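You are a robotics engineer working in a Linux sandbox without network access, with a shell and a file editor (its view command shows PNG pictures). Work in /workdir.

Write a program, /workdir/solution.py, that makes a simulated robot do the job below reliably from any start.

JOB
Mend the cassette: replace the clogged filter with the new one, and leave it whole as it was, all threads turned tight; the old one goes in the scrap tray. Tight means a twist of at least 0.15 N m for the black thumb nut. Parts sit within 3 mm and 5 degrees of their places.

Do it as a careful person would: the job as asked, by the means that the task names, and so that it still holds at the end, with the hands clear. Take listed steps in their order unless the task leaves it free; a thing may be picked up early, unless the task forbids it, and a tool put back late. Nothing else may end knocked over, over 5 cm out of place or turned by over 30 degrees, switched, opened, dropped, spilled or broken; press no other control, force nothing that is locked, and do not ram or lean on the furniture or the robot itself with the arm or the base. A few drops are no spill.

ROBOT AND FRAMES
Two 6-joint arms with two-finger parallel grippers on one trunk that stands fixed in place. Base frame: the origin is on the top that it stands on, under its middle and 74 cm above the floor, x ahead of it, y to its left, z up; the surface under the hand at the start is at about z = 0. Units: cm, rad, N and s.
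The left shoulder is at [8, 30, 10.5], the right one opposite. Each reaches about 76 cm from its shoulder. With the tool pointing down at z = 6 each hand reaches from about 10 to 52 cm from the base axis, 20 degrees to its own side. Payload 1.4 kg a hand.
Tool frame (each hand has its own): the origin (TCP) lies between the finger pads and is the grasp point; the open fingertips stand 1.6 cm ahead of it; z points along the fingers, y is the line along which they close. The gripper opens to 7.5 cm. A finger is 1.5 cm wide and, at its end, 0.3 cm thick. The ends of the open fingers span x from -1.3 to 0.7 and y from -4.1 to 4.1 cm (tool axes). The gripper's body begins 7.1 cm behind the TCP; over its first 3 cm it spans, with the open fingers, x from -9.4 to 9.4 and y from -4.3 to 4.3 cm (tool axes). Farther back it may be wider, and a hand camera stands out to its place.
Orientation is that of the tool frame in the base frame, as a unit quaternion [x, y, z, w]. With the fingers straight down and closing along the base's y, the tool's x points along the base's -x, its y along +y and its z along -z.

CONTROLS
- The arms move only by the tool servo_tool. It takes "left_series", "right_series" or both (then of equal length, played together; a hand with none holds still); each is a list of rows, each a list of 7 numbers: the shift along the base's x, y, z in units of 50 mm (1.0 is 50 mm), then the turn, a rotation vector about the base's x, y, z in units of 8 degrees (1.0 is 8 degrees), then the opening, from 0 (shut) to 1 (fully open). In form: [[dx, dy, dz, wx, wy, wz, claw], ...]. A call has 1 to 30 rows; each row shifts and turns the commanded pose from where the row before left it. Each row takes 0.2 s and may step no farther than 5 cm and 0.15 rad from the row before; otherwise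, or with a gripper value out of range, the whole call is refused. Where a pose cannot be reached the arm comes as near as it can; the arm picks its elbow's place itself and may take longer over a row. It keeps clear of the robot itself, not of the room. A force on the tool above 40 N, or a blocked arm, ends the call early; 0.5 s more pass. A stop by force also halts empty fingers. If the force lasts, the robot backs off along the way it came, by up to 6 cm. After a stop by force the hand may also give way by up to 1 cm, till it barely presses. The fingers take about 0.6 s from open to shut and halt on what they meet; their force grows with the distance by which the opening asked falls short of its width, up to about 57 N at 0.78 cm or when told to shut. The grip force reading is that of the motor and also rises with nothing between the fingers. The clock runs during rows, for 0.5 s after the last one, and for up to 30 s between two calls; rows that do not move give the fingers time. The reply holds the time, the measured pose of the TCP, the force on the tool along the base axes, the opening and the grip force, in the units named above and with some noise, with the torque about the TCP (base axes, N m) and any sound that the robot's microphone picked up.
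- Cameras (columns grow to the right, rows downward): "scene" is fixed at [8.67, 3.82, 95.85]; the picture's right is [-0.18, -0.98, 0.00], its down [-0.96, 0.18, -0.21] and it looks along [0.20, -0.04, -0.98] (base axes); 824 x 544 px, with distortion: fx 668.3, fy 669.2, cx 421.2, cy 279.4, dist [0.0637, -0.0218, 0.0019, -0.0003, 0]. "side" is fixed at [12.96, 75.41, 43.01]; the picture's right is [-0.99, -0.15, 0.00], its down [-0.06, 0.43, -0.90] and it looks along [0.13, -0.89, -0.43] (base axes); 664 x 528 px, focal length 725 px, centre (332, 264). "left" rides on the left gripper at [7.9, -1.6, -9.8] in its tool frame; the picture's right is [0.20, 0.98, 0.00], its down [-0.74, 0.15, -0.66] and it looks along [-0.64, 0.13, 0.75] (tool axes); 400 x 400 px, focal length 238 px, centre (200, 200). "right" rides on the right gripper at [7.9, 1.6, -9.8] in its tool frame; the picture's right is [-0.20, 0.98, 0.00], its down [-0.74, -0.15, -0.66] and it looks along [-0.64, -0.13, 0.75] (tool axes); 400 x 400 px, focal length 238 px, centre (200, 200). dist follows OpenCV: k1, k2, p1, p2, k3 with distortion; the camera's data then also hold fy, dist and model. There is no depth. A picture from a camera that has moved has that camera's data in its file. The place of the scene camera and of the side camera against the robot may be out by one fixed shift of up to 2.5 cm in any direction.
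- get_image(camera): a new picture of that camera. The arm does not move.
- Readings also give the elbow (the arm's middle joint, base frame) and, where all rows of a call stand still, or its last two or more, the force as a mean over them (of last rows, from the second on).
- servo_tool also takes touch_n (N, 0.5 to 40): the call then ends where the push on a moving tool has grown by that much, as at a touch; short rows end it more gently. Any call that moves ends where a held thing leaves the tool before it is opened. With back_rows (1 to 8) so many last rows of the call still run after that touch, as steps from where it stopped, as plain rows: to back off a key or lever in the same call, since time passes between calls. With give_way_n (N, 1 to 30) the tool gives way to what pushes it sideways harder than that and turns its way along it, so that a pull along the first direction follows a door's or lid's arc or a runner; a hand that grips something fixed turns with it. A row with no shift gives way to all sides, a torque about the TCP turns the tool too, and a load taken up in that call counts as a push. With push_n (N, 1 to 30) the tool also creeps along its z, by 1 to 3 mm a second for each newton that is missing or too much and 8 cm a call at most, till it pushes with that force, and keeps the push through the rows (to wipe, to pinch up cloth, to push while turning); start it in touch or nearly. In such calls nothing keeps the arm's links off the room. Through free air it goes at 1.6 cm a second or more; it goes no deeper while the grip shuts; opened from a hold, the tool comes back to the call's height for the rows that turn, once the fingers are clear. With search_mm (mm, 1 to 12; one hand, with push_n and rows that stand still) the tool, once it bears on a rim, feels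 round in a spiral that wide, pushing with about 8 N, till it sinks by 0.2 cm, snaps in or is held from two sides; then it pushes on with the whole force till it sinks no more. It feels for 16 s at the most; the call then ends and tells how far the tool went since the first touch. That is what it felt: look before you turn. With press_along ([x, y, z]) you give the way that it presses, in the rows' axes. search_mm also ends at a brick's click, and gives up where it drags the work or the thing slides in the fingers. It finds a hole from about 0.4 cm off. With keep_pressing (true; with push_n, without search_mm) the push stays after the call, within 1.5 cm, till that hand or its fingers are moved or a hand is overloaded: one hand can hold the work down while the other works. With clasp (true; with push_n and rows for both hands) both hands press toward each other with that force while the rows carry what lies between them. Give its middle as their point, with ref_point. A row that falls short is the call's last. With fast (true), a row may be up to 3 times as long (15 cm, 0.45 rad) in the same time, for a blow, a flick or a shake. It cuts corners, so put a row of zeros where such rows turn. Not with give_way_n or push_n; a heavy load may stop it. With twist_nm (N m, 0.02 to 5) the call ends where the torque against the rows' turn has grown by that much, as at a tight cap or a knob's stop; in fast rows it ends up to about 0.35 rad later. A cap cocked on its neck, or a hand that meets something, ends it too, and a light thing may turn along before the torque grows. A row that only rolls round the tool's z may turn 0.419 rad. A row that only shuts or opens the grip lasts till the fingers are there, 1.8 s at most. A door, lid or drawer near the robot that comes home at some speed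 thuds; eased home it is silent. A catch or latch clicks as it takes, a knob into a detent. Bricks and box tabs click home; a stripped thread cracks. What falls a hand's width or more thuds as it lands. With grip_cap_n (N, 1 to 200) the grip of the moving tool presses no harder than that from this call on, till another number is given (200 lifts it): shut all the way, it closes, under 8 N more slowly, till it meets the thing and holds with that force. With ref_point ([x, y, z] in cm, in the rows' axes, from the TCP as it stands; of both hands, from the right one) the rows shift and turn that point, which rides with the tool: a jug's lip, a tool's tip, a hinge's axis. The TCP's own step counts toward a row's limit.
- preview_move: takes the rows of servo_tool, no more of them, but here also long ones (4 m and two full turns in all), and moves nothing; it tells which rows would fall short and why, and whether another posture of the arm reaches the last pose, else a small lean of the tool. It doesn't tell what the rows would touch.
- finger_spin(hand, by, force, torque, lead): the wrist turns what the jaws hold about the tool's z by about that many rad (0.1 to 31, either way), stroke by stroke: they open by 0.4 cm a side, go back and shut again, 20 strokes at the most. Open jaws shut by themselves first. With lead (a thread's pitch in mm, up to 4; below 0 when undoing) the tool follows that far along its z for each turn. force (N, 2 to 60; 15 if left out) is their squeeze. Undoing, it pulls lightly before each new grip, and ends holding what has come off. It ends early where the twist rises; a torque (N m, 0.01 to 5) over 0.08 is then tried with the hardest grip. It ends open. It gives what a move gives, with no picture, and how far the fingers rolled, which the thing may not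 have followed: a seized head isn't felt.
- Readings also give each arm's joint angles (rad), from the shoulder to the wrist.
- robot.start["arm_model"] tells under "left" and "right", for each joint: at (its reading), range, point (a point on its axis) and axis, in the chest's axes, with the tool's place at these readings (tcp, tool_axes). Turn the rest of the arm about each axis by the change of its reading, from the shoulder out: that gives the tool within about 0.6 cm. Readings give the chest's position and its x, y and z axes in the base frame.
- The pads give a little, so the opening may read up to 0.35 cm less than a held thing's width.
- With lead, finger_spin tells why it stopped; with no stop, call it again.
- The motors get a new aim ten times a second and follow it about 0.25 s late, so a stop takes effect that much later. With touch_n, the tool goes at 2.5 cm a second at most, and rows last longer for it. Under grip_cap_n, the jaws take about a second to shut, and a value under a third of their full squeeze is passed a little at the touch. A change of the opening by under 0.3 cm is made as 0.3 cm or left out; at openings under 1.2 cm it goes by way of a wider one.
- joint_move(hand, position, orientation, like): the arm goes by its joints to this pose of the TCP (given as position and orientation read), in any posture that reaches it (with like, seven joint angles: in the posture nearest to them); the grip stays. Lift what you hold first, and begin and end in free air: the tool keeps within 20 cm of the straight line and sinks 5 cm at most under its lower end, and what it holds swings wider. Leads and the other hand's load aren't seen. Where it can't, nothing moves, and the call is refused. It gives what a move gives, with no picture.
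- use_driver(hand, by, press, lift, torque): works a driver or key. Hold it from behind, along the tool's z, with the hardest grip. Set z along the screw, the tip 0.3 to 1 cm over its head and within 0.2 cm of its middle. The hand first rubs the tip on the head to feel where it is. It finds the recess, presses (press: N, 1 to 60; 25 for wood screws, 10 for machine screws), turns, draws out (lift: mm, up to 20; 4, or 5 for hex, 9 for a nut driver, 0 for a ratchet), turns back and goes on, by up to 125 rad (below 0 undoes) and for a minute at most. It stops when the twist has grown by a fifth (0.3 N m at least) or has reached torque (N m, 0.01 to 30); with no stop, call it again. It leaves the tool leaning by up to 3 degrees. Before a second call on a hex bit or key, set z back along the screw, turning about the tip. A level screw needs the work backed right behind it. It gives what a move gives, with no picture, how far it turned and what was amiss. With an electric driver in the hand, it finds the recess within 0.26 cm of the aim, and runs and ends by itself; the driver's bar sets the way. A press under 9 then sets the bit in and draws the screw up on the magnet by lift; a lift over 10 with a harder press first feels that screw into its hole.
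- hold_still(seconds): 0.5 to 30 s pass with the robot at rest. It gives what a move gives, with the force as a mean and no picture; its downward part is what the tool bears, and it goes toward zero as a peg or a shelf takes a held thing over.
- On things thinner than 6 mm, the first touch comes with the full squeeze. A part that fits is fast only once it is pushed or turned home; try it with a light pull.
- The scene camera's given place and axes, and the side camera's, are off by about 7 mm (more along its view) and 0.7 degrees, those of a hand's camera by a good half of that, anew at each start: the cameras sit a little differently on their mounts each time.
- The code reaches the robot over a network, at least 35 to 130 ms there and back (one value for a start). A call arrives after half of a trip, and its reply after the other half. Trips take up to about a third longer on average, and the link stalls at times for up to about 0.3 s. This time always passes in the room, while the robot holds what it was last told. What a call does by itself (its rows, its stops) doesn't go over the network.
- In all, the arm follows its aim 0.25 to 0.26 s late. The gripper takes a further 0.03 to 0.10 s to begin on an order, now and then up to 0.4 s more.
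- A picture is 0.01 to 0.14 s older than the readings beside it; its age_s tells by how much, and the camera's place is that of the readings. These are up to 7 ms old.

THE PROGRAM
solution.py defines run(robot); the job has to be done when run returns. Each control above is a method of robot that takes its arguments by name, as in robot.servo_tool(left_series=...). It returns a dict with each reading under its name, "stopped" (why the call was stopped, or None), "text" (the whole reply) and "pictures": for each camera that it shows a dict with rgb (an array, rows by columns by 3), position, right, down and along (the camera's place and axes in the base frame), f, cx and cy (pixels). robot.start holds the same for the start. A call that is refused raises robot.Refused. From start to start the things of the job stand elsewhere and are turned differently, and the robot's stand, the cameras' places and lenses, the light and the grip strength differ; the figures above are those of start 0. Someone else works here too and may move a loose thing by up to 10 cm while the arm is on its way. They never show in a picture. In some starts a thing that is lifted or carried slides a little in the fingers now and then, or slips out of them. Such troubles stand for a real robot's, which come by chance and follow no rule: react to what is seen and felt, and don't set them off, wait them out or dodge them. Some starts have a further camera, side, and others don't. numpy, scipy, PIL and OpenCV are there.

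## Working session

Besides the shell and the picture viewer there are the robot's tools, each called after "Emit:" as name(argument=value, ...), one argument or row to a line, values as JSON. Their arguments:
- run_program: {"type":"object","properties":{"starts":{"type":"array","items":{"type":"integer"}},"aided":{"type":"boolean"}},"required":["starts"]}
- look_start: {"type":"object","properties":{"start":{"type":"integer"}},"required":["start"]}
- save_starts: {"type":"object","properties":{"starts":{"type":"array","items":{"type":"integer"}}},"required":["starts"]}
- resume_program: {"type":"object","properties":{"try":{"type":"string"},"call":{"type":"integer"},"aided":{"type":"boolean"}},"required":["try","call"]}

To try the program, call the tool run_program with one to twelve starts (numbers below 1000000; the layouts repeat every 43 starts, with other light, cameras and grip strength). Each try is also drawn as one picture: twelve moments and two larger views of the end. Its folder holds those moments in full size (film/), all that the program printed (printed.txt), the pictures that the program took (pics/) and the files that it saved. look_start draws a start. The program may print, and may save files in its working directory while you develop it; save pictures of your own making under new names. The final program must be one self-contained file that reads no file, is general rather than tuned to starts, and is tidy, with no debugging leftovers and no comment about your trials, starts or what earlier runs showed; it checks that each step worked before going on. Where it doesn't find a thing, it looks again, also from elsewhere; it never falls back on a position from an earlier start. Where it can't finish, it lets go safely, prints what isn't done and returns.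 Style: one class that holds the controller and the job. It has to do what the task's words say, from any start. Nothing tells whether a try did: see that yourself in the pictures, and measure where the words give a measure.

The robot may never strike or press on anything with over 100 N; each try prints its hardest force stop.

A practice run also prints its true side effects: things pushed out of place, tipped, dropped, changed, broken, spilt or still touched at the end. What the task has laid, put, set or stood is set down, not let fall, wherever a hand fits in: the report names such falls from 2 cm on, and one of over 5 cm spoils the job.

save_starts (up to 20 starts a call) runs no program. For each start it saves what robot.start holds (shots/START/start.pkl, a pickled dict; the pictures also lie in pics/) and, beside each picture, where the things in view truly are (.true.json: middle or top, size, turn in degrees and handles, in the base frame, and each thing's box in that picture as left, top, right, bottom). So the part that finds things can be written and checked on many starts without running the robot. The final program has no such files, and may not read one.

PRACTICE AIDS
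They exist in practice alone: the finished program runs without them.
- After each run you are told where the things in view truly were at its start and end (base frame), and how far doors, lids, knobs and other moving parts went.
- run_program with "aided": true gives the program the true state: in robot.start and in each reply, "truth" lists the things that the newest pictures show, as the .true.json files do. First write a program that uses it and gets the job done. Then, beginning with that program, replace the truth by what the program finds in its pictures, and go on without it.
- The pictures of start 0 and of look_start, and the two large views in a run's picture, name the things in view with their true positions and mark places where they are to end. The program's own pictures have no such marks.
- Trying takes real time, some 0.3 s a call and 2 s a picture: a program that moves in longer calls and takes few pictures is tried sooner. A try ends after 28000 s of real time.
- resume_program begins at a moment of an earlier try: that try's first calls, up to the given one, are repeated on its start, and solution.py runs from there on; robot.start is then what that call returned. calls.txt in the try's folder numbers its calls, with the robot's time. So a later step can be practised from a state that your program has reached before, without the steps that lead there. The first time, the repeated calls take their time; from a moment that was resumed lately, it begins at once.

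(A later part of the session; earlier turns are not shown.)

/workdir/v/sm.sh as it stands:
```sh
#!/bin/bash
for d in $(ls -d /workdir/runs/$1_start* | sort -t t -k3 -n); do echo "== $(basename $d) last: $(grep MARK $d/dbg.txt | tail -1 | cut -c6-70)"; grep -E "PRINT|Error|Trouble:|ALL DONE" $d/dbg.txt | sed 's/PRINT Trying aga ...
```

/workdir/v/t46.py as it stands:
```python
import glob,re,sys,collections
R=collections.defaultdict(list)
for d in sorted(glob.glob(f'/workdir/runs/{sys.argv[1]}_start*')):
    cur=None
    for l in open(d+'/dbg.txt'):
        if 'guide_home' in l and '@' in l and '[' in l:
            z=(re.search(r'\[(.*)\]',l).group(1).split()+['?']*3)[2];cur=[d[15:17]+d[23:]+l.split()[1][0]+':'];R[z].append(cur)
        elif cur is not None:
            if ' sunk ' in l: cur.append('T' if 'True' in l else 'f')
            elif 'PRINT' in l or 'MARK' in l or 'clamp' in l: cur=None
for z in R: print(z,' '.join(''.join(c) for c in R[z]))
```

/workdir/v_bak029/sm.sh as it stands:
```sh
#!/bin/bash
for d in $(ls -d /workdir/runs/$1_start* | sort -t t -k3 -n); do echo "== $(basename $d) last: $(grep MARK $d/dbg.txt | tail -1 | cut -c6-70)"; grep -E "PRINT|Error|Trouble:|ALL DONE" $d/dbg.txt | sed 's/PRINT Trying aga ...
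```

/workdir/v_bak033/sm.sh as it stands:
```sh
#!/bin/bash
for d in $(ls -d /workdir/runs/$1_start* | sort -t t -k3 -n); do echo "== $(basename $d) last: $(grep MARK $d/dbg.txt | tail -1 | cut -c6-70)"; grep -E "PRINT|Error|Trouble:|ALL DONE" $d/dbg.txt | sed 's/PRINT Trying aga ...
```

View /workdir/v/a.png

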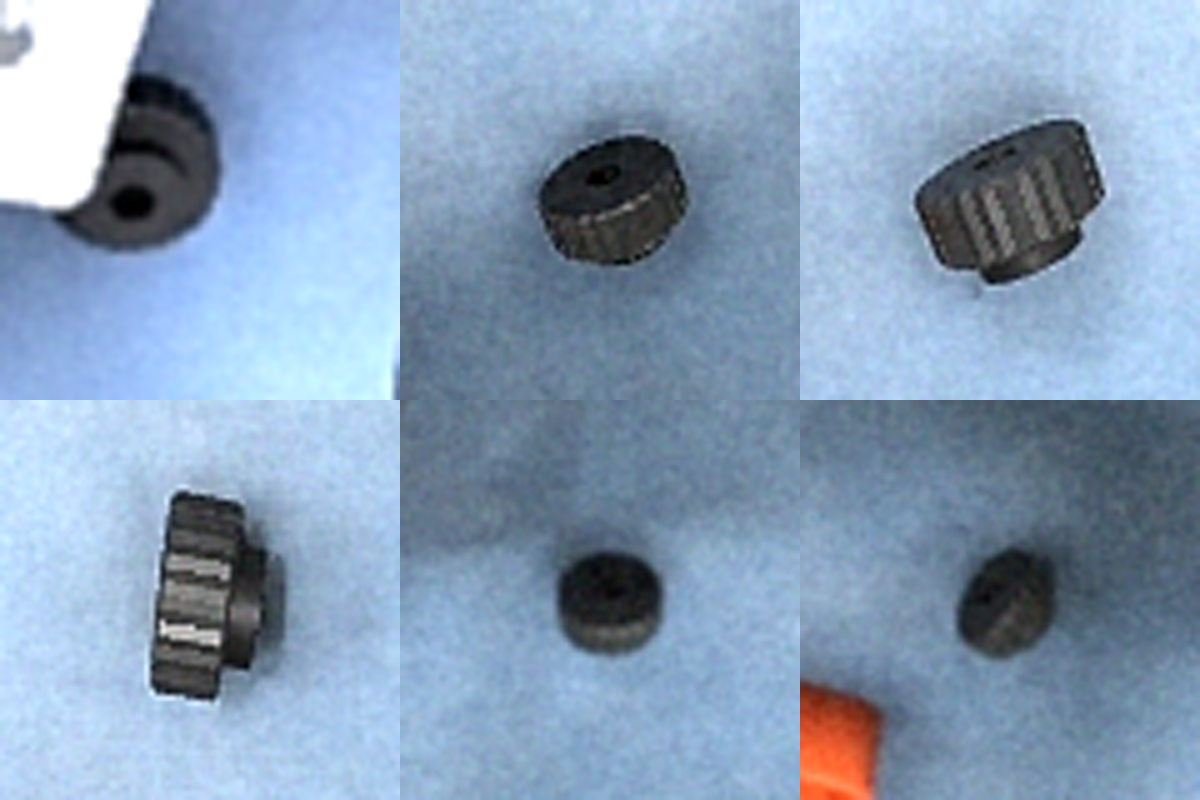

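Emit:
run_program(
  starts=[17,20,21,22,24,25,28,29,30,31,32,34],
  aided=true,
)

```text
start 17: the program ran to its end; ended at 1562 s after 827 calls; force stops 0; side effects: none; picture: runs/037_start17/film.png
truly, at the start (base frame, cm): cassette frame middle [19.3, -5.8, 2.8], turned -97.0 degrees; carbon pad middle [19.3, -5.8, 0.7], turned -97.0 degrees; new filter middle [31.1, 16.4, 0.8], turned 43.0 degrees; dust screen middle [19.3, -5.8, 3.1], turned -97.0 degrees; grille middle [19.3, -5.8, 3.9], turned -97.0 degrees; black thumb nut middle [20.4, 4.1, 5.0], turned -97.0 degrees; black thumb nut middle [18.1, -15.7, 5.0], turned -97.0 degrees; clogged filter middle [19.3, -5.8, 1.9], turned -97.0 degrees; scrap tray top [37.2, -13.4, 0.4], turned 89.0 degrees; battery lid middle [38.7, 34.2, 1.7], turned -90.0 degrees; black battery middle [31.9, 32.0, 1.5], turned -90.0 degrees; black battery middle [31.9, 36.4, 1.5], turned -90.0 degrees; parts board middle [32.9, 39.2, 0.8], turned -90.0 degrees; circuit board middle [35.9, 44.3, 2.1], turned -92.0 degrees; infrared window middle [25.3, 34.2, 1.4], turned -87.0 degrees; scrap tray middle [37.2, -13.4, 1.4], turned 89.0 degrees
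truly, at the end (base frame, cm): cassette frame middle [19.1, -5.9, 2.8], turned -98.0 degrees; carbon pad middle [19.1, -5.9, 0.7], turned -98.0 degrees; new filter middle [19.1, -6.0, 1.9], turned -98.0 degrees; dust screen middle [19.1, -6.0, 3.1], turned -98.0 degrees; grille middle [19.1, -5.9, 3.9], turned -98.0 degrees; black thumb nut middle [20.4, 4.0, 5.0], turned 171.0 degrees; black thumb nut middle [17.7, -15.8, 5.0], turned 134.0 degrees; clogged filter middle [37.4, -13.2, 1.2], turned 179.0 degrees; scrap tray top [37.2, -13.4, 0.4], turned 89.0 degrees; infrared window middle [25.3, 34.2, 1.4], turned -87.0 degrees; black battery middle [31.9, 36.4, 1.5], turned -90.0 degrees; key mat middle [26.1, 44.4, 1.2], turned -90.0 degrees; black battery middle [31.9, 32.0, 1.5], turned -90.0 degrees; parts board middle [32.9, 39.2, 0.8], turned -90.0 degrees; circuit board middle [35.9, 44.3, 2.1], turned -92.0 degrees; battery lid middle [38.7, 34.2, 1.7], turned -90.0 degrees

start 20: the program ran to its end; ended at 1539 s after 811 calls; force stops 0; side effects: none; picture: runs/037_start20/film.png
truly, at the start (base frame, cm): cassette frame middle [19.0, -6.4, 2.8], turned -103.0 degrees; carbon pad middle [19.0, -6.4, 0.7], turned -103.0 degrees; new filter middle [30.6, 16.5, 0.8], turned 171.0 degrees; dust screen middle [19.0, -6.4, 3.1], turned -103.0 degrees; grille middle [19.0, -6.4, 3.9], turned -103.0 degrees; black thumb nut middle [21.3, 3.4, 5.0], turned -103.0 degrees; black thumb nut middle [16.7, -16.1, 5.0], turned -103.0 degrees; clogged filter middle [19.0, -6.4, 1.9], turned -103.0 degrees; scrap tray top [28.7, -31.7, 0.4], turned -120.0 degrees; battery lid middle [33.7, 34.2, 1.7], turned -90.0 degrees; scrap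 tray middle [28.7, -31.7, 1.4], turned -120.0 degrees; black battery middle [26.9, 32.0, 1.5], turned -90.0 degrees; black battery middle [26.9, 36.4, 1.5], turned -90.0 degrees; parts board middle [27.9, 39.2, 0.8], turned -90.0 degrees; circuit board middle [30.9, 44.3, 2.1], turned -92.0 degrees; infrared window middle [20.3, 34.2, 1.4], turned -87.0 degrees
truly, at the end (base frame, cm): cassette frame middle [18.9, -6.3, 2.8], turned -103.0 degrees; carbon pad middle [18.9, -6.4, 0.7], turned -103.0 degrees; new filter middle [18.9, -6.4, 1.9], turned 77.0 degrees; dust screen middle [18.9, -6.4, 3.1], turned -103.0 degrees; grille middle [18.9, -6.4, 3.9], turned -104.0 degrees; black thumb nut middle [21.2, 3.4, 5.0], turned 149.0 degrees; black thumb nut middle [16.6, -16.1, 5.0], turned 155.0 degrees; clogged filter middle [28.6, -31.7, 1.2], turned 151.0 degrees; scrap tray top [28.7, -31.7, 0.4], turned -120.0 degrees; black battery middle [26.9, 36.4, 1.5], turned -90.0 degrees; infrared window middle [20.3, 34.2, 1.4], turned -87.0 degrees; parts board middle [27.9, 39.2, 0.8], turned -90.0 degrees; black battery middle [26.9, 32.0, 1.5], turned -90.0 degrees; key mat middle [21.1, 44.4, 1.2], turned -90.0 degrees; scrap tray middle [28.7, -31.7, 1.4], turned -120.0 degrees; circuit board middle [30.9, 44.3, 2.1], turned -92.0 degrees

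start 21: the program ran to its end; ended at 1514 s after 804 calls; force stops 0; side effects: none; picture: runs/037_start21/film.png
truly, at the start (base frame, cm): cassette frame middle [23.6, 14.6, 2.8], turned -45.0 degrees; carbon pad middle [23.6, 14.6, 0.7], turned -45.0 degrees; new filter middle [27.7, 31.5, 0.8], turned -17.0 degrees; dust screen middle [23.6, 14.6, 3.1], turned -45.0 degrees; grille middle [23.6, 14.6, 3.9], turned -45.0 degrees; black thumb nut middle [16.5, 21.7, 5.0], turned -45.0 degrees; black thumb nut middle [30.6, 7.5, 5.0], turned -45.0 degrees; clogged filter middle [23.6, 14.6, 1.9], turned -45.0 degrees; scrap tray top [28.9, -10.1, 0.4], turned -89.0 degrees; black battery middle [31.9, 42.0, 1.5], turned -90.0 degrees; battery lid middle [38.7, 44.2, 1.7], turned -90.0 degrees; black battery middle [31.9, 46.4, 1.5], turned -90.0 degrees; infrared window middle [25.3, 44.2, 1.4], turned -87.0 degrees; parts board middle [32.9, 49.2, 0.8], turned -90.0 degrees; scrap tray middle [28.9, -10.1, 1.4], turned -89.0 degrees; filter cassette leaflet middle [58.3, 5.6, 13.3], turned -81.0 degrees
truly, at the end (base frame, cm): cassette frame middle [23.8, 14.3, 2.8], turned -45.0 degrees; carbon pad middle [23.9, 14.3, 0.7], turned -45.0 degrees; new filter middle [23.9, 14.3, 1.9], turned -45.0 degrees; dust screen middle [23.8, 14.3, 3.1], turned -45.0 degrees; grille middle [23.8, 14.3, 3.9], turned -45.0 degrees; black thumb nut middle [16.8, 21.4, 5.0], turned -52.0 degrees; black thumb nut middle [30.9, 7.2, 5.0], turned -159.0 degrees; clogged filter middle [28.6, -10.0, 1.2], turned -179.0 degrees; scrap tray top [28.9, -10.1, 0.4], turned -89.0 degrees; infrared window middle [25.3, 44.2, 1.4], turned -87.0 degrees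; black battery middle [31.9, 42.0, 1.5], turned -90.0 degrees; parts board middle [32.9, 49.2, 0.8], turned -90.0 degrees; battery lid middle [38.7, 44.2, 1.7], turned -90.0 degrees; key mat middle [26.1, 54.4, 1.2], turned -90.0 degrees; circuit board middle [35.9, 54.3, 2.1], turned -92.0 degrees; scrap tray middle [28.9, -10.1, 1.4], turned -89.0 degrees

start 22: the program ran to its end; ended at 1520 s after 761 calls; force stops 0; side effects: none; picture: runs/037_start22/film.png
truly, at the start (base frame, cm): cassette frame middle [31.6, -6.1, 2.8], turned -17.0 degrees; carbon pad middle [31.6, -6.1, 0.7], turned -17.0 degrees; new filter middle [38.2, 11.6, 0.8], turned -54.0 degrees; dust screen middle [31.6, -6.1, 3.1], turned -17.0 degrees; grille middle [31.6, -6.1, 3.9], turned -17.0 degrees; black thumb nut middle [22.0, -3.2, 5.0], turned -17.0 degrees; black thumb nut middle [41.1, -9.0, 5.0], turned -17.0 degrees; clogged filter middle [31.6, -6.1, 1.9], turned -17.0 degrees; scrap tray top [25.8, -26.0, 0.4], turned -56.0 degrees; battery lid middle [38.7, 39.2, 1.7], turned -90.0 degrees; black battery middle [31.9, 37.0, 1.5], turned -90.0 degrees; black battery middle [31.9, 41.4, 1.5], turned -90.0 degrees; scrap tray middle [25.8, -26.0, 1.4], turned -56.0 degrees; parts board middle [32.9, 44.2, 0.8], turned -90.0 degrees; circuit board middle [35.9, 49.3, 2.1], turned -92.0 degrees; key mat middle [26.1, 49.4, 1.2], turned -90.0 degrees
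truly, at the end (base frame, cm): cassette frame middle [31.3, -6.3, 2.8], turned -16.0 degrees; carbon pad middle [31.2, -6.3, 0.7], turned -16.0 degrees; new filter middle [31.3, -6.3, 1.9], turned 164.0 degrees; dust screen middle [31.2, -6.3, 3.1], turned -17.0 degrees; grille middle [31.3, -6.4, 3.9], turned -17.0 degrees; black thumb nut middle [21.7, -3.5, 5.0], turned -81.0 degrees; black thumb nut middle [40.9, -9.2, 5.0], turned -87.0 degrees; clogged filter middle [25.9, -26.1, 1.2], turned -146.0 degrees; scrap tray top [25.8, -26.0, 0.4], turned -56.0 degrees; infrared window middle [25.3, 39.2, 1.4], turned -87.0 degrees; black battery middle [31.9, 37.0, 1.5], turned -90.0 degrees; black battery middle [31.9, 41.4, 1.5], turned -90.0 degrees; parts board middle [32.9, 44.2, 0.8], turned -90.0 degrees; scrap tray middle [25.8, -26.0, 1.4], turned -56.0 degrees; battery lid middle [38.7, 39.2, 1.7], turned -90.0 degrees; circuit board middle [35.9, 49.3, 2.1], turned -92.0 degrees

start 24: the program ran to its end; ended at 1638 s after 832 calls; force stops 0; side effects: none; picture: runs/037_start24/film.png
truly, at the start (base frame, cm): cassette frame middle [35.5, 11.0, 2.8], turned -88.0 degrees; carbon pad middle [35.5, 11.0, 0.7], turned -88.0 degrees; new filter middle [19.6, 8.1, 0.8], turned -158.0 degrees; dust screen middle [35.5, 11.0, 3.1], turned -88.0 degrees; grille middle [35.5, 11.0, 3.9], turned -88.0 degrees; black thumb nut middle [35.2, 21.0, 5.0], turned -88.0 degrees; black thumb nut middle [35.8, 1.0, 5.0], turned -88.0 degrees; clogged filter middle [35.5, 11.0, 1.9], turned -88.0 degrees; scrap tray top [31.8, -14.4, 0.4], turned 90.0 degrees; battery lid middle [38.7, 39.2, 1.7], turned -90.0 degrees; black battery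 middle [31.9, 37.0, 1.5], turned -90.0 degrees; black battery middle [31.9, 41.4, 1.5], turned -90.0 degrees; parts board middle [32.9, 44.2, 0.8], turned -90.0 degrees; infrared window middle [25.3, 39.2, 1.4], turned -87.0 degrees; scrap tray middle [31.8, -14.4, 1.4], turned 90.0 degrees; circuit board middle [35.9, 49.3, 2.1], turned -92.0 degrees
truly, at the end (base frame, cm): cassette frame middle [35.2, 10.6, 2.8], turned -90.0 degrees; carbon pad middle [35.2, 10.6, 0.7], turned -90.0 degrees; new filter middle [35.2, 10.6, 1.9], turned 90.0 degrees; dust screen middle [35.2, 10.5, 3.1], turned -90.0 degrees; grille middle [35.2, 10.6, 3.9], turned -90.0 degrees; black thumb nut middle [35.2, 20.6, 5.0], turned -149.0 degrees; black thumb nut middle [35.2, 0.6, 5.0], turned 115.0 degrees; clogged filter middle [31.8, -14.5, 1.2], turned -180.0 degrees; scrap tray top [31.8, -14.4, 0.4], turned 90.0 degrees; infrared window middle [25.3, 39.2, 1.4], turned -87.0 degrees; black battery middle [31.9, 37.0, 1.5], turned -90.0 degrees; black battery middle [31.9, 41.4, 1.5], turned -90.0 degrees; parts board middle [32.9, 44.2, 0.8], turned -90.0 degrees; key mat middle [26.1, 49.4, 1.2], turned -90.0 degrees; battery lid middle [38.7, 39.2, 1.7], turned -90.0 degrees; circuit board middle [35.9, 49.3, 2.1], turned -92.0 degrees

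start 25: the program ran to its end; ended at 1415 s after 714 calls; force stops 0; side effects: none; picture: runs/037_start25/film.png
truly, at the start (base frame, cm): cassette frame middle [30.2, -5.8, 2.8], turned -15.0 degrees; carbon pad middle [30.2, -5.8, 0.7], turned -15.0 degrees; new filter middle [19.7, 19.9, 0.8], turned 123.0 degrees; dust screen middle [30.2, -5.8, 3.1], turned -15.0 degrees; grille middle [30.2, -5.8, 3.9], turned -15.0 degrees; black thumb nut middle [20.5, -3.3, 5.0], turned -15.0 degrees; black thumb nut middle [39.9, -8.4, 5.0], turned -15.0 degrees; clogged filter middle [30.2, -5.8, 1.9], turned -15.0 degrees; scrap tray top [40.2, -27.0, 0.4], turned -73.0 degrees; scrap tray middle [40.2, -27.0, 1.4], turned -73.0 degrees; battery lid middle [38.7, 39.2, 1.7], turned -90.0 degrees; black battery middle [31.9, 37.0, 1.5], turned -90.0 degrees; black battery middle [31.9, 41.4, 1.5], turned -90.0 degrees; parts board middle [32.9, 44.2, 0.8], turned -90.0 degrees; infrared window middle [25.3, 39.2, 1.4], turned -87.0 degrees; circuit board middle [35.9, 49.3, 2.1], turned -92.0 degrees
truly, at the end (base frame, cm): cassette frame middle [30.2, -5.7, 2.8], turned -15.0 degrees; carbon pad middle [30.3, -5.7, 0.7], turned -15.0 degrees; new filter middle [30.3, -5.7, 1.9], turned 165.0 degrees; dust screen middle [30.2, -5.7, 3.1], turned -15.0 degrees; grille middle [30.3, -5.7, 3.9], turned -15.0 degrees; black thumb nut middle [20.6, -3.1, 5.0], turned -107.0 degrees; black thumb nut middle [39.9, -8.3, 5.0], turned -118.0 degrees; clogged filter middle [40.2, -26.4, 1.2], turned -163.0 degrees; scrap tray top [40.2, -27.0, 0.4], turned -73.0 degrees; infrared window middle [25.3, 39.2, 1.4], turned -87.0 degrees; black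 battery middle [31.9, 37.0, 1.5], turned -90.0 degrees; black battery middle [31.9, 41.4, 1.5], turned -90.0 degrees; key mat middle [26.1, 49.4, 1.2], turned -90.0 degrees; parts board middle [32.9, 44.2, 0.8], turned -90.0 degrees; battery lid middle [38.7, 39.2, 1.7], turned -90.0 degrees; circuit board middle [35.9, 49.3, 2.1], turned -92.0 degrees

start 28: the program ran to its end; ended at 1505 s after 765 calls; force stops 0; side effects: none; picture: runs/037_start28/film.png
truly, at the start (base frame, cm): cassette frame middle [18.7, -1.2, 2.8], turned -35.0 degrees; new filter middle [25.3, 22.8, 0.8], turned 16.0 degrees; dust screen middle [18.7, -1.2, 3.1], turned -35.0 degrees; grille middle [18.7, -1.2, 3.9], turned -35.0 degrees; black thumb nut middle [10.5, 4.6, 5.0], turned -35.0 degrees; black thumb nut middle [26.8, -7.0, 5.0], turned -35.0 degrees; scrap tray top [25.2, -21.3, 0.4], turned -100.0 degrees; scrap tray middle [25.2, -21.3, 1.4], turned -100.0 degrees; battery lid middle [28.7, 44.2, 1.7], turned -90.0 degrees; black battery middle [21.9, 42.0, 1.5], turned -90.0 degrees; black battery middle [21.9, 46.4, 1.5], turned -90.0 degrees; parts board middle [22.9, 49.2, 0.8], turned -90.0 degrees; filter cassette leaflet middle [53.4, 3.1, 13.3], turned -91.0 degrees; circuit board middle [25.9, 54.3, 2.1], turned -92.0 degrees; infrared window middle [15.3, 44.2, 1.4], turned -87.0 degrees; key mat middle [16.1, 54.4, 1.2], turned -90.0 degrees
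truly, at the end (base frame, cm): cassette frame middle [18.9, -1.4, 2.8], turned -37.0 degrees; carbon pad middle [18.8, -1.4, 0.7], turned -36.0 degrees; new filter middle [18.8, -1.4, 1.9], turned -36.0 degrees; dust screen middle [18.9, -1.4, 3.1], turned -37.0 degrees; grille middle [18.9, -1.4, 3.9], turned -37.0 degrees; black thumb nut middle [10.8, 4.5, 5.0], turned -121.0 degrees; black thumb nut middle [26.9, -7.4, 5.0], turned -104.0 degrees; clogged filter middle [25.5, -21.4, 1.2], turned 170.0 degrees; scrap tray top [25.2, -21.3, 0.4], turned -100.0 degrees; black battery middle [21.9, 42.0, 1.5], turned -90.0 degrees; battery lid middle [28.7, 44.2, 1.7], turned -90.0 degrees; black battery middle [21.9, 46.4, 1.5], turned -90.0 degrees; infrared window middle [15.3, 44.2, 1.4], turned -87.0 degrees; parts board middle [22.9, 49.2, 0.8], turned -90.0 degrees; scrap tray middle [25.2, -21.3, 1.4], turned -100.0 degrees; circuit board middle [25.9, 54.3, 2.1], turned -92.0 degrees

start 29: the program ran to its end; ended at 1375 s after 704 calls; force stops 0; side effects: none; picture: runs/037_start29/film.png
truly, at the start (base frame, cm): cassette frame middle [36.9, 7.0, 2.8], turned -153.0 degrees; carbon pad middle [36.9, 7.0, 0.7], turned -153.0 degrees; new filter middle [41.4, 24.7, 0.8], turned 164.0 degrees; dust screen middle [36.9, 7.0, 3.1], turned -153.0 degrees; grille middle [36.9, 7.0, 3.9], turned -153.0 degrees; black thumb nut middle [45.8, 11.5, 5.0], turned -153.0 degrees; black thumb nut middle [27.9, 2.5, 5.0], turned -153.0 degrees; clogged filter middle [36.9, 7.0, 1.9], turned -153.0 degrees; scrap tray top [30.2, -23.9, 0.4], turned -97.0 degrees; battery lid middle [38.7, 39.2, 1.7], turned -90.0 degrees; black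 battery middle [31.9, 37.0, 1.5], turned -90.0 degrees; scrap tray middle [30.2, -23.9, 1.4], turned -97.0 degrees; black battery middle [31.9, 41.4, 1.5], turned -90.0 degrees; parts board middle [32.9, 44.2, 0.8], turned -90.0 degrees; infrared window middle [25.3, 39.2, 1.4], turned -87.0 degrees; circuit board middle [35.9, 49.3, 2.1], turned -92.0 degrees
truly, at the end (base frame, cm): cassette frame middle [36.9, 7.0, 2.8], turned -153.0 degrees; carbon pad middle [36.9, 6.9, 0.7], turned -153.0 degrees; new filter middle [36.9, 7.0, 1.9], turned 27.0 degrees; dust screen middle [36.9, 7.0, 3.1], turned -153.0 degrees; grille middle [36.9, 7.0, 3.9], turned -153.0 degrees; black thumb nut middle [45.8, 11.5, 5.0], turned 113.0 degrees; black thumb nut middle [28.0, 2.5, 5.0], turned 33.0 degrees; clogged filter middle [30.2, -24.0, 1.2], turned 173.0 degrees; scrap tray top [30.2, -23.9, 0.4], turned -97.0 degrees; infrared window middle [25.3, 39.2, 1.4], turned -87.0 degrees; black battery middle [31.9, 37.0, 1.5], turned -90.0 degrees; black battery middle [31.9, 41.4, 1.5], turned -90.0 degrees; parts board middle [32.9, 44.2, 0.8], turned -90.0 degrees; key mat middle [26.1, 49.4, 1.2], turned -90.0 degrees; battery lid middle [38.7, 39.2, 1.7], turned -90.0 degrees; circuit board middle [35.9, 49.3, 2.1], turned -92.0 degrees

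start 30: the program ran to its end; ended at 1628 s after 796 calls; force stops 0; side effects: none; picture: runs/037_start30/film.png
truly, at the start (base frame, cm): cassette frame middle [27.9, -5.9, 2.8], turned -139.0 degrees; carbon pad middle [27.9, -5.9, 0.7], turned -139.0 degrees; new filter middle [24.7, 11.2, 0.8], turned -24.0 degrees; dust screen middle [27.9, -5.9, 3.1], turned -139.0 degrees; grille middle [27.9, -5.9, 3.9], turned -139.0 degrees; black thumb nut middle [35.4, 0.6, 5.0], turned -139.0 degrees; black thumb nut middle [20.3, -12.5, 5.0], turned -139.0 degrees; clogged filter middle [27.9, -5.9, 1.9], turned -139.0 degrees; scrap tray top [35.8, -26.5, 0.4], turned -69.0 degrees; scrap tray middle [35.8, -26.5, 1.4], turned -69.0 degrees; battery lid middle [38.7, 39.2, 1.7], turned -90.0 degrees; black battery middle [31.9, 37.0, 1.5], turned -90.0 degrees; black battery middle [31.9, 41.4, 1.5], turned -90.0 degrees; parts board middle [32.9, 44.2, 0.8], turned -90.0 degrees; circuit board middle [35.9, 49.3, 2.1], turned -92.0 degrees; key mat middle [26.1, 49.4, 1.2], turned -90.0 degrees
truly, at the end (base frame, cm): cassette frame middle [27.8, -5.8, 2.8], turned -139.0 degrees; carbon pad middle [27.8, -5.7, 0.7], turned -139.0 degrees; new filter middle [27.8, -5.8, 1.9], turned -139.0 degrees; dust screen middle [27.8, -5.9, 3.1], turned -139.0 degrees; grille middle [27.8, -5.8, 3.9], turned -139.0 degrees; black thumb nut middle [35.3, 0.8, 5.0], turned 161.0 degrees; black thumb nut middle [20.2, -12.3, 5.0], turned 96.0 degrees; clogged filter middle [35.7, -25.9, 1.2], turned -159.0 degrees; scrap tray top [35.8, -26.5, 0.4], turned -69.0 degrees; infrared window middle [25.3, 39.2, 1.4], turned -87.0 degrees;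 black battery middle [31.9, 37.0, 1.5], turned -90.0 degrees; black battery middle [31.9, 41.4, 1.5], turned -90.0 degrees; parts board middle [32.9, 44.2, 0.8], turned -90.0 degrees; key mat middle [26.1, 49.4, 1.2], turned -90.0 degrees; battery lid middle [38.7, 39.2, 1.7], turned -90.0 degrees; circuit board middle [35.9, 49.3, 2.1], turned -92.0 degrees

start 31: the program ran to its end; ended at 1416 s after 723 calls; force stops 0; side effects: none; picture: runs/037_start31/film.png
truly, at the start (base frame, cm): cassette frame middle [26.7, 5.0, 2.8], turned -40.0 degrees; carbon pad middle [26.7, 5.0, 0.7], turned -40.0 degrees; new filter middle [24.5, 25.6, 0.8], turned -35.0 degrees; dust screen middle [26.7, 5.0, 3.1], turned -40.0 degrees; grille middle [26.7, 5.0, 3.9], turned -40.0 degrees; black thumb nut middle [19.0, 11.4, 5.0], turned -40.0 degrees; black thumb nut middle [34.4, -1.4, 5.0], turned -40.0 degrees; clogged filter middle [26.7, 5.0, 1.9], turned -40.0 degrees; scrap tray top [28.2, -19.3, 0.4], turned 55.0 degrees; battery lid middle [38.7, 39.2, 1.7], turned -90.0 degrees; black battery middle [31.9, 37.0, 1.5], turned -90.0 degrees; black battery middle [31.9, 41.4, 1.5], turned -90.0 degrees; scrap tray middle [28.2, -19.3, 1.4], turned 55.0 degrees; parts board middle [32.9, 44.2, 0.8], turned -90.0 degrees; infrared window middle [25.3, 39.2, 1.4], turned -87.0 degrees; circuit board middle [35.9, 49.3, 2.1], turned -92.0 degrees
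truly, at the end (base frame, cm): cassette frame middle [26.6, 4.6, 2.8], turned -41.0 degrees; carbon pad middle [26.6, 4.7, 0.7], turned -41.0 degrees; new filter middle [26.7, 4.6, 1.9], turned -41.0 degrees; dust screen middle [26.6, 4.7, 3.1], turned -41.0 degrees; grille middle [26.6, 4.7, 3.9], turned -41.0 degrees; black thumb nut middle [19.1, 11.2, 5.0], turned -120.0 degrees; black thumb nut middle [34.2, -1.9, 5.0], turned -127.0 degrees; clogged filter middle [28.5, -19.3, 1.2], turned 145.0 degrees; scrap tray top [28.2, -19.3, 0.4], turned 55.0 degrees; infrared window middle [25.3, 39.2, 1.4], turned -87.0 degrees; black battery middle [31.9, 37.0, 1.5], turned -90.0 degrees; black battery middle [31.9, 41.4, 1.5], turned -90.0 degrees; key mat middle [26.1, 49.4, 1.2], turned -90.0 degrees; parts board middle [32.9, 44.2, 0.8], turned -90.0 degrees; battery lid middle [38.7, 39.2, 1.7], turned -90.0 degrees; circuit board middle [35.9, 49.3, 2.1], turned -92.0 degrees

start 32: the program ran to its end; ended at 1467 s after 721 calls; force stops 0; side effects: none; picture: runs/037_start32/film.png
truly, at the start (base frame, cm): cassette frame middle [23.9, -5.0, 2.8], turned -126.0 degrees; carbon pad middle [23.9, -5.0, 0.7], turned -126.0 degrees; new filter middle [34.1, 17.9, 0.8], turned 178.0 degrees; dust screen middle [23.9, -5.0, 3.1], turned -126.0 degrees; grille middle [23.9, -5.0, 3.9], turned -126.0 degrees; black thumb nut middle [29.9, 3.1, 5.0], turned -126.0 degrees; black thumb nut middle [18.0, -13.0, 5.0], turned -126.0 degrees; clogged filter middle [23.9, -5.0, 1.9], turned -126.0 degrees; scrap tray top [34.8, -24.5, 0.4], turned -86.0 degrees; scrap tray middle [34.8, -24.5, 1.4], turned -86.0 degrees; battery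 lid middle [38.7, 39.2, 1.7], turned -90.0 degrees; black battery middle [31.9, 37.0, 1.5], turned -90.0 degrees; black battery middle [31.9, 41.4, 1.5], turned -90.0 degrees; parts board middle [32.9, 44.2, 0.8], turned -90.0 degrees; infrared window middle [25.3, 39.2, 1.4], turned -87.0 degrees; circuit board middle [35.9, 49.3, 2.1], turned -92.0 degrees
truly, at the end (base frame, cm): cassette frame middle [24.0, -4.4, 2.8], turned -126.0 degrees; carbon pad middle [23.9, -4.4, 0.7], turned -126.0 degrees; new filter middle [24.0, -4.4, 1.9], turned 54.0 degrees; dust screen middle [23.9, -4.4, 3.1], turned -127.0 degrees; grille middle [24.0, -4.4, 3.9], turned -127.0 degrees; black thumb nut middle [29.9, 3.6, 5.0], turned 152.0 degrees; black thumb nut middle [18.1, -12.5, 5.0], turned 27.0 degrees; clogged filter middle [35.0, -24.4, 1.2], turned -176.0 degrees; scrap tray top [34.8, -24.5, 0.4], turned -86.0 degrees; infrared window middle [25.3, 39.2, 1.4], turned -87.0 degrees; black battery middle [31.9, 37.0, 1.5], turned -90.0 degrees; black battery middle [31.9, 41.4, 1.5], turned -90.0 degrees; parts board middle [32.9, 44.2, 0.8], turned -90.0 degrees; key mat middle [26.1, 49.4, 1.2], turned -90.0 degrees; battery lid middle [38.7, 39.2, 1.7], turned -90.0 degrees; circuit board middle [35.9, 49.3, 2.1], turned -92.0 degrees

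start 34: the program ran to its end; ended at 1457 s after 721 calls; force stops 0; side effects: none; picture: runs/037_start34/film.png
truly, at the start (base frame, cm): cassette frame middle [37.7, 5.6, 2.8], turned -101.0 degrees; carbon pad middle [37.7, 5.6, 0.7], turned -101.0 degrees; new filter middle [19.9, 8.9, 0.8], turned 73.0 degrees; dust screen middle [37.7, 5.6, 3.1], turned -101.0 degrees; grille middle [37.7, 5.6, 3.9], turned -101.0 degrees; black thumb nut middle [39.7, 15.4, 5.0], turned -101.0 degrees; black thumb nut middle [35.7, -4.2, 5.0], turned -101.0 degrees; clogged filter middle [37.7, 5.6, 1.9], turned -101.0 degrees; scrap tray top [25.7, -20.2, 0.4], turned -59.0 degrees; battery lid middle [38.7, 39.2, 1.7], turned -90.0 degrees; black battery middle [31.9, 37.0, 1.5], turned -90.0 degrees; black battery middle [31.9, 41.4, 1.5], turned -90.0 degrees; parts board middle [32.9, 44.2, 0.8], turned -90.0 degrees; scrap tray middle [25.7, -20.2, 1.4], turned -59.0 degrees; circuit board middle [35.9, 49.3, 2.1], turned -92.0 degrees; filter cassette leaflet middle [60.2, -7.0, 13.3], turned -101.0 degrees
truly, at the end (base frame, cm): cassette frame middle [37.4, 5.6, 2.8], turned -102.0 degrees; carbon pad middle [37.4, 5.5, 0.7], turned -102.0 degrees; new filter middle [37.3, 5.5, 1.9], turned 78.0 degrees; dust screen middle [37.4, 5.6, 3.1], turned -102.0 degrees; grille middle [37.4, 5.6, 3.9], turned -102.0 degrees; black thumb nut middle [39.4, 15.4, 5.0], turned 146.0 degrees; black thumb nut middle [35.3, -4.2, 5.0], turned 58.0 degrees; clogged filter middle [26.2, -19.9, 1.2], turned -150.0 degrees; scrap tray top [25.7, -20.2, 0.4], turned -59.0 degrees; infrared window middle [25.3, 39.2, 1.4], turned -87.0 degrees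; black battery middle [31.9, 37.0, 1.5], turned -90.0 degrees; black battery middle [31.9, 41.4, 1.5], turned -90.0 degrees; parts board middle [32.9, 44.2, 0.8], turned -90.0 degrees; key mat middle [26.1, 49.4, 1.2], turned -90.0 degrees; battery lid middle [38.7, 39.2, 1.7], turned -90.0 degrees; scrap tray middle [25.7, -20.2, 1.4], turned -59.0 degrees
```

```bash
cd /workdir/v; rm -rf ../v_bak037; cp -r . ../v_bak037; ./sm.sh 037 150 8; python3 t46.py 037; grep -H '!!' ../runs/037*/dbg.txt | grep -v "torque grew" | cut -c9-230 | head -20; grep -h -A3 "feel_nut" ../runs/037*/dbg.txt | grep descend | awk '{printf "%.2f ", $NF-0.6}'; grep -H -B1 "MARK tighten" ../runs/037*/dbg.txt | grep -c truth
```

```text
== 037_start17 last: put the cassette back in its place call 826 t 1558.00 cpu 27.81 0
      1 ALL DONE
== 037_start20 last: put the cassette back in its place call 810 t 1534.40 cpu 33.04 0
      1 the screen slipped out of the right hand.
      1 ALL DONE
== 037_start21 last: put the cassette back in its place call 803 t 1510.50 cpu 34.05 0
      1 ALL DONE
== 037_start22 last: put the cassette back in its place call 760 t 1514.70 cpu 29.37 0
      1 the left hand did not get its grip.
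      1 the new filter was not where it had been.
      1 the right hand did not get its grip.
      1 something is in the way of the right hand.
      1 ALL DONE
== 037_start24 last: put the cassette back in its place call 831 t 1633.80 cpu 35.03 0
      1 the screen did not go home.
      1 the right nut did not go home.
      1 ALL DONE
== 037_start25 last: put the cassette back in its place call 713 t 1409.70 cpu 27.87 0
      1 the left hand did not get its grip.
      1 the new filter was not where it had been.
      1 ALL DONE
== 037_start28 last: put the cassette back in its place call 764 t 1500.00 cpu 34.58 0
      3 the grille slipped out of the left hand.
      1 ALL DONE
== 037_start29 last: put the cassette back in its place call 703 t 1369.60 cpu 29.16 0
      1 ALL DONE
== 037_start30 last: put the cassette back in its place call 795 t 1623.60 cpu 32.98 0
      1 the new filter did not go home.
      1 ALL DONE
== 037_start31 last: put the cassette back in its place call 722 t 1411.60 cpu 31.49 0
      1 ALL DONE
== 037_start32 last: put the cassette back in its place call 720 t 1461.80 cpu 28.88 0
      1 ALL DONE
== 037_start34 last: put the cassette back in its place call 720 t 1451.40 cpu 28.45 0
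      1 ALL DONE
1.1 3717l:TT 3720l:TT 3721l:TT 3722r:TT 3724l:TT 3725l:TT 3728l:fTT 3729l:fTT 3730l:fffTffff 3730l:TT 3731l:TT 3732l:TT 3734l:TT
2.7 3717l:fTT 3720r:TT 3721r:TT 3722l:TT 3724r:ffff 3724r:TT 3725l:fTT 3728l:TT 3729r:TT 3730l:TT 3731l:TT 3732l:fffTT 3734r:TT
3.5 3717r:TT 3720r:TT 3721l:TT 3722r:TT 3724l:TT 3725r:TT 3728l:TT 3729l:TT 3730l:TT 3731l:TT 3732l:TT 3734l:TT
4.92 3717l:TT 3717r:TT 3720l:TT 3720r:TT 3721l:TT 3721r:TT 3722l:TT 3722r:TT 3724l:TT 3724r:ffff 3724r:TT 3725l:TT 3725r:TT 3728l:TT 3728r:TT 3729l:TT 3729r:TT 3730l:TT 3730r:TT 3731l:TT 3731r:fTT 3732l:TT 3732r:TT 3734l:TT 3734r:fTT
037_start20/dbg.txt:   !! 435 820.70 {'stopped': 'stopped in row 17 (right hand): the held thing left the tool; the commanded pose is now the measured one'}
037_start21/dbg.txt:   !! 527 1001.30 {'left hand out of reach, approached as far as the arm can': 'row 3 (row 3: the arm would meet the other arm; short by 0.1 cm and 0.279 rad)'}
037_start21/dbg.txt:   !! 531 1007.30 {'left hand out of reach, approached as far as the arm can': 'row 3 (row 3: the arm would meet the other arm; short by 0.1 cm and 0.332 rad)'}
037_start21/dbg.txt:   !! 535 1013.30 {'left hand out of reach, approached as far as the arm can': 'row 4 (row 4: the arm would meet the other arm; short by 0.1 cm and 0.384 rad)'}
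037_start21/dbg.txt:   !! 539 1019.30 {'left hand out of reach, approached as far as the arm can': 'row 4 (row 4: the arm would meet the other arm; short by 0.1 cm and 0.367 rad)'}
037_start21/dbg.txt:   !! 543 1025.10 {'left hand out of reach, approached as far as the arm can': 'row 3 (row 3: the arm would meet the other arm; short by 0.1 cm and 0.349 rad)'}
037_start21/dbg.txt:   !! 547 1031.20 {'left hand out of reach, approached as far as the arm can': 'row 4 (row 4: the arm would meet the other arm; short by 0.1 cm and 0.367 rad)'}
037_start21/dbg.txt:   !! 551 1037.00 {'left hand out of reach, approached as far as the arm can': 'row 3 (row 3: the arm would meet the other arm; short by 0.2 cm and 0.367 rad)'}
037_start21/dbg.txt:   !! 555 1043.00 {'left hand out of reach, approached as far as the arm can': 'row 4 (row 4: the arm would meet the other arm; short by 0.1 cm and 0.367 rad)'}
037_start21/dbg.txt:   !! 559 1049.00 {'left hand out of reach, approached as far as the arm can': 'row 3 (row 3: the arm would meet the other arm; short by 0.1 cm and 0.367 rad)'}
037_start21/dbg.txt:   !! 563 1054.70 {'left hand out of reach, approached as far as the arm can': 'row 3 (row 3: the arm would meet the other arm; short by 0.1 cm and 0.349 rad)'}
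037_start21/dbg.txt:   !! 567 1060.80 {'left hand out of reach, approached as far as the arm can': 'row 4 (row 4: the arm would meet the other arm; short by 0.1 cm and 0.349 rad)'}
037_start21/dbg.txt:   !! 571 1066.60 {'left hand out of reach, approached as far as the arm can': 'row 3 (row 3: the arm would meet the other arm; short by 0.1 cm and 0.367 rad)'}
037_start21/dbg.txt:   !! 575 1072.40 {'left hand out of reach, approached as far as the arm can': 'row 3 (row 3: the arm would meet the other arm; short by 0.1 cm and 0.332 rad)'}
037_start21/dbg.txt:   !! 579 1078.20 {'left hand out of reach, approached as far as the arm can': 'row 3 (row 3: the arm would meet the other arm; short by 0.1 cm and 0.349 rad)'}
037_start21/dbg.txt:   !! 583 1084.00 {'left hand out of reach, approached as far as the arm can': 'row 3 (row 3: the arm would meet the other arm; short by 0.1 cm and 0.367 rad)'}
037_start21/dbg.txt:   !! 587 1089.90 {'left hand out of reach, approached as far as the arm can': 'row 3 (row 3: the arm would meet the other arm; short by 0.1 cm and 0.349 rad)'}
037_start21/dbg.txt:   !! 591 1095.50 {'left hand out of reach, approached as far as the arm can': 'row 3 (row 3: the arm would meet the other arm; short by 0.1 cm and 0.297 rad)'}
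037_start21/dbg.txt:   !! 595 1101.50 {'left hand out of reach, approached as far as the arm can': 'row 4 (row 4: the arm would meet the other arm; short by 0.1 cm and 0.349 rad)'}
037_start21/dbg.txt:   !! 599 1108.20 {'left hand out of reach, approached as far as the arm can': 'row 3 (row 3: the arm would meet the other arm; short by 0.1 cm and 0.349 rad)'}
-0.03 -0.01 0.13 0.01 0.01 0.08 0.00 0.02 -0.06 -0.06 -0.06 -0.05 -0.03 -0.03 -0.02 0.00 0.00 -0.10 0.00 -0.05 -0.01 0.05 0.04 -0.01 -0.05 24
```

```bash
cd /workdir/v; grep -n -B12 -A3 "slipped" ../runs/037_start28/dbg.txt | cut -c1-140 | grep -v "parking_place\|settle" | head -60
```

```text
121-MARK take off the right nut call 265 t 535.10 cpu 13.36 00:50:32
122-park grille @ 265 535.10
124- take grille .. .. @ 265 535.10
125-     learn 48 shown 0.86 share 1.00 u 2 [-0.02  0.04  0.09  0.06 -0.14  0.22]
126-  recognise view grille -> 0.08
127-  grasp left [ 23.84  -1.11   5.3  109.76] 5.60 20 @ 269 542.50
129-   descend left [ 23.84  -1.11   5.3  109.76] 0.40 -> 0.08
131-    grasp 49 [ 0.09  0.   -0.35  0.02 -0.07  0.03]
132-   !! 280 562.20 {'stopped': 'stopped in row 7 (left hand): the held thing left the tool; the commanded pose is now the measured one'}
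133:PRINT Trying again: the grille slipped out of the left hand.
134-find grille @ 284 567.40
135- locate left grille 2 @ 284 567.40
136-     learn 50 shown 1.00 share 1.00 u 9 [  1.64   0.75   2.67 -10.65  11.13  -6.13]
--
266-     learn 81 shown 0.87 share 1.00 u 1 [-0.03 -0.12  0.04 -0.02 -0.05 -0.03]
267-  recognise view grille -> 0.12
268-  grasp left [ 31.91   6.03   1.55 111.06] 5.60 20 @ 436 846.70
270-   descend left [ 31.91   6.03   1.85 111.06] 0.40 -> -0.09
272-   descend left [ 31.91   6.03   1.3  111.06] -> 0.32
273-    grasp 82 [ 0.05  0.01 -0.05  0.04  0.15 -0.01]
274- locate left screen 2 @ 446 865.10
275- find screen @ 446 865.10
276-  locate right screen 1 @ 446 865.10
277-   !! 447 871.10 {'stopped': 'stopped in row 17 (left hand): the held thing left the tool; the commanded pose is now the measured one'}
278:PRINT Trying again: the grille slipped out of the left hand.
279-find grille @ 451 876.70
280- locate left grille 2 @ 451 876.70
281-     learn 83 shown 1.00 share 1.00 u 2 [-0.17 -0.54  0.34  8.7  -0.12  0.01]
282-  recognise view grille -> 1.96
283-     learn 84 shown 1.00 share 0.99 u 11 [-0.03 -0.1   0.02 -0.11  0.13 -0.29]
284-  recognise view grille -> 0.06
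285-build_in grille @ 455 885.00
286- take grille .. @ 455 885.00
287-     learn 85 shown 0.87 share 1.00 u 2 [ 0.02  0.05 -0.    0.01 -0.05  0.11]
288-  recognise view grille -> 0.06
289-  grasp left [ 29.    37.28   2.15 179.91] 5.60 20 @ 458 890.90
291-   descend left [ 29.    37.28   2.15 179.91] 0.40 -> 0.02
293-   !! 467 908.80 {'stopped': 'stopped in row 4 (left hand): the held thing left the tool; the commanded pose is now the measured one'}
294:PRINT Trying again: the grille slipped out of the left hand.
295-find grille @ 471 914.00
296- locate left grille 2 @ 471 914.00
297-     learn 86 shown 1.00 share 1.00 u 2 [-0.27  0.13  0.39  9.16 -0.02  0.8 ]
```

```bash
cd /workdir/v; sed -n '/MARK put the clogged/,/MARK put in the new/p' ../runs/037_start22/dbg.txt | cut -c1-150 | grep -v "  grasp [0-9]" | head -48
```

```text
MARK put the clogged filter in the scrap tray call 354 t 710.00 cpu 19.74 00:54:02
build_in new filter @ 354 710.00
 take new filter .. @ 354 710.00
     learn 62 shown 0.88 share 1.00 u 1 [-0.01  0.01  0.09  0.07 -0.17  0.04]
  recognise view new filter -> 0.06
  grasp left [ 38.48  11.45   2.   125.11] 5 20 @ 358 721.20
   settle left [ 38.48  11.45   3.5  125.11] 0.20 -> 0.16
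   descend left [ 38.48  11.45   2.   125.11] 0.40 -> 0.94
PRINT Trying again: the left hand did not get its grip.
build_in new filter @ 368 738.10
 take new filter .. @ 368 738.10
     learn 63 shown 0.74 share 1.00 u 0 [-0.   -0.   -0.01 -0.02  0.1   0.  ]
  recognise view new filter -> 5.05
PRINT Trying again: the new filter was not where it had been.
build_in new filter @ 371 740.30
 take new filter .. @ 371 740.30
     learn 64 shown 0.87 share 1.00 u 6 [-0.11  0.1   0.32  0.38 -0.03  0.2 ]
  recognise view new filter -> 0.04
  grasp right [ 38.43   6.45   2.   125.29] 5 20 @ 377 754.20
   settle right [ 38.43   6.45   3.5  125.29] 0.20 -> 0.19
   descend right [ 38.43   6.45   2.   125.29] 0.40 -> 0.45
PRINT Trying again: the right hand did not get its grip.
build_in new filter @ 388 774.60
 take new filter .. @ 388 774.60
     learn 65 shown 0.88 share 1.00 u 3 [-0.01 -0.06 -0.07 -0.07 -0.06 -0.04]
  recognise view new filter -> 0.01
  grasp right [ 38.43   6.45   2.   125.26] 5 20 @ 391 776.90
   settle right [ 38.43   6.45   3.5  125.26] 0.20 -> 0.13
   descend right [ 38.43   6.45   2.   125.26] 0.40 -> -0.05
   settle right [ 38.43   6.45   2.   125.26] 0.15 -> 0.07
 locate right frame 2 @ 401 794.70
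     learn 67 shown 0.71 share 0.94 u 7 [-0.01 -0.04 -0.16 -0.01 -0.04  0.66]
  recognise view frame -> 0.12
 guide_home right [ 27.84  -1.86   1.1  108.37] 1.60 @ 404 800.40
  settle right [ 27.88  -1.81   5.09 -71.49] 0.08 -> 0.06
  descend right [ 27.88  -1.81   4.24 -71.49] -> -0.02
  sunk right [ 27.88  -1.81   4.24 -71.49] 0.25 -> True
  descend right [ 27.89  -1.83   3.04 -71.43] -> 0.15
  sunk right [ 27.89  -1.83   3.04 -71.43] 0.50 -> True
    truth [('casse', 27.4, -1.7, 2.8, -71.0, 0), ('dust ', 25.5, 21.1, 0.4, -143.0, 0), ('grill', 17.7, -6.0, 0.4, -72.0, 0), ('black', 23.3, 30.1, 0.
MARK put in the new filter call 417 t 823.30 cpu 21.23 00:56:20
```

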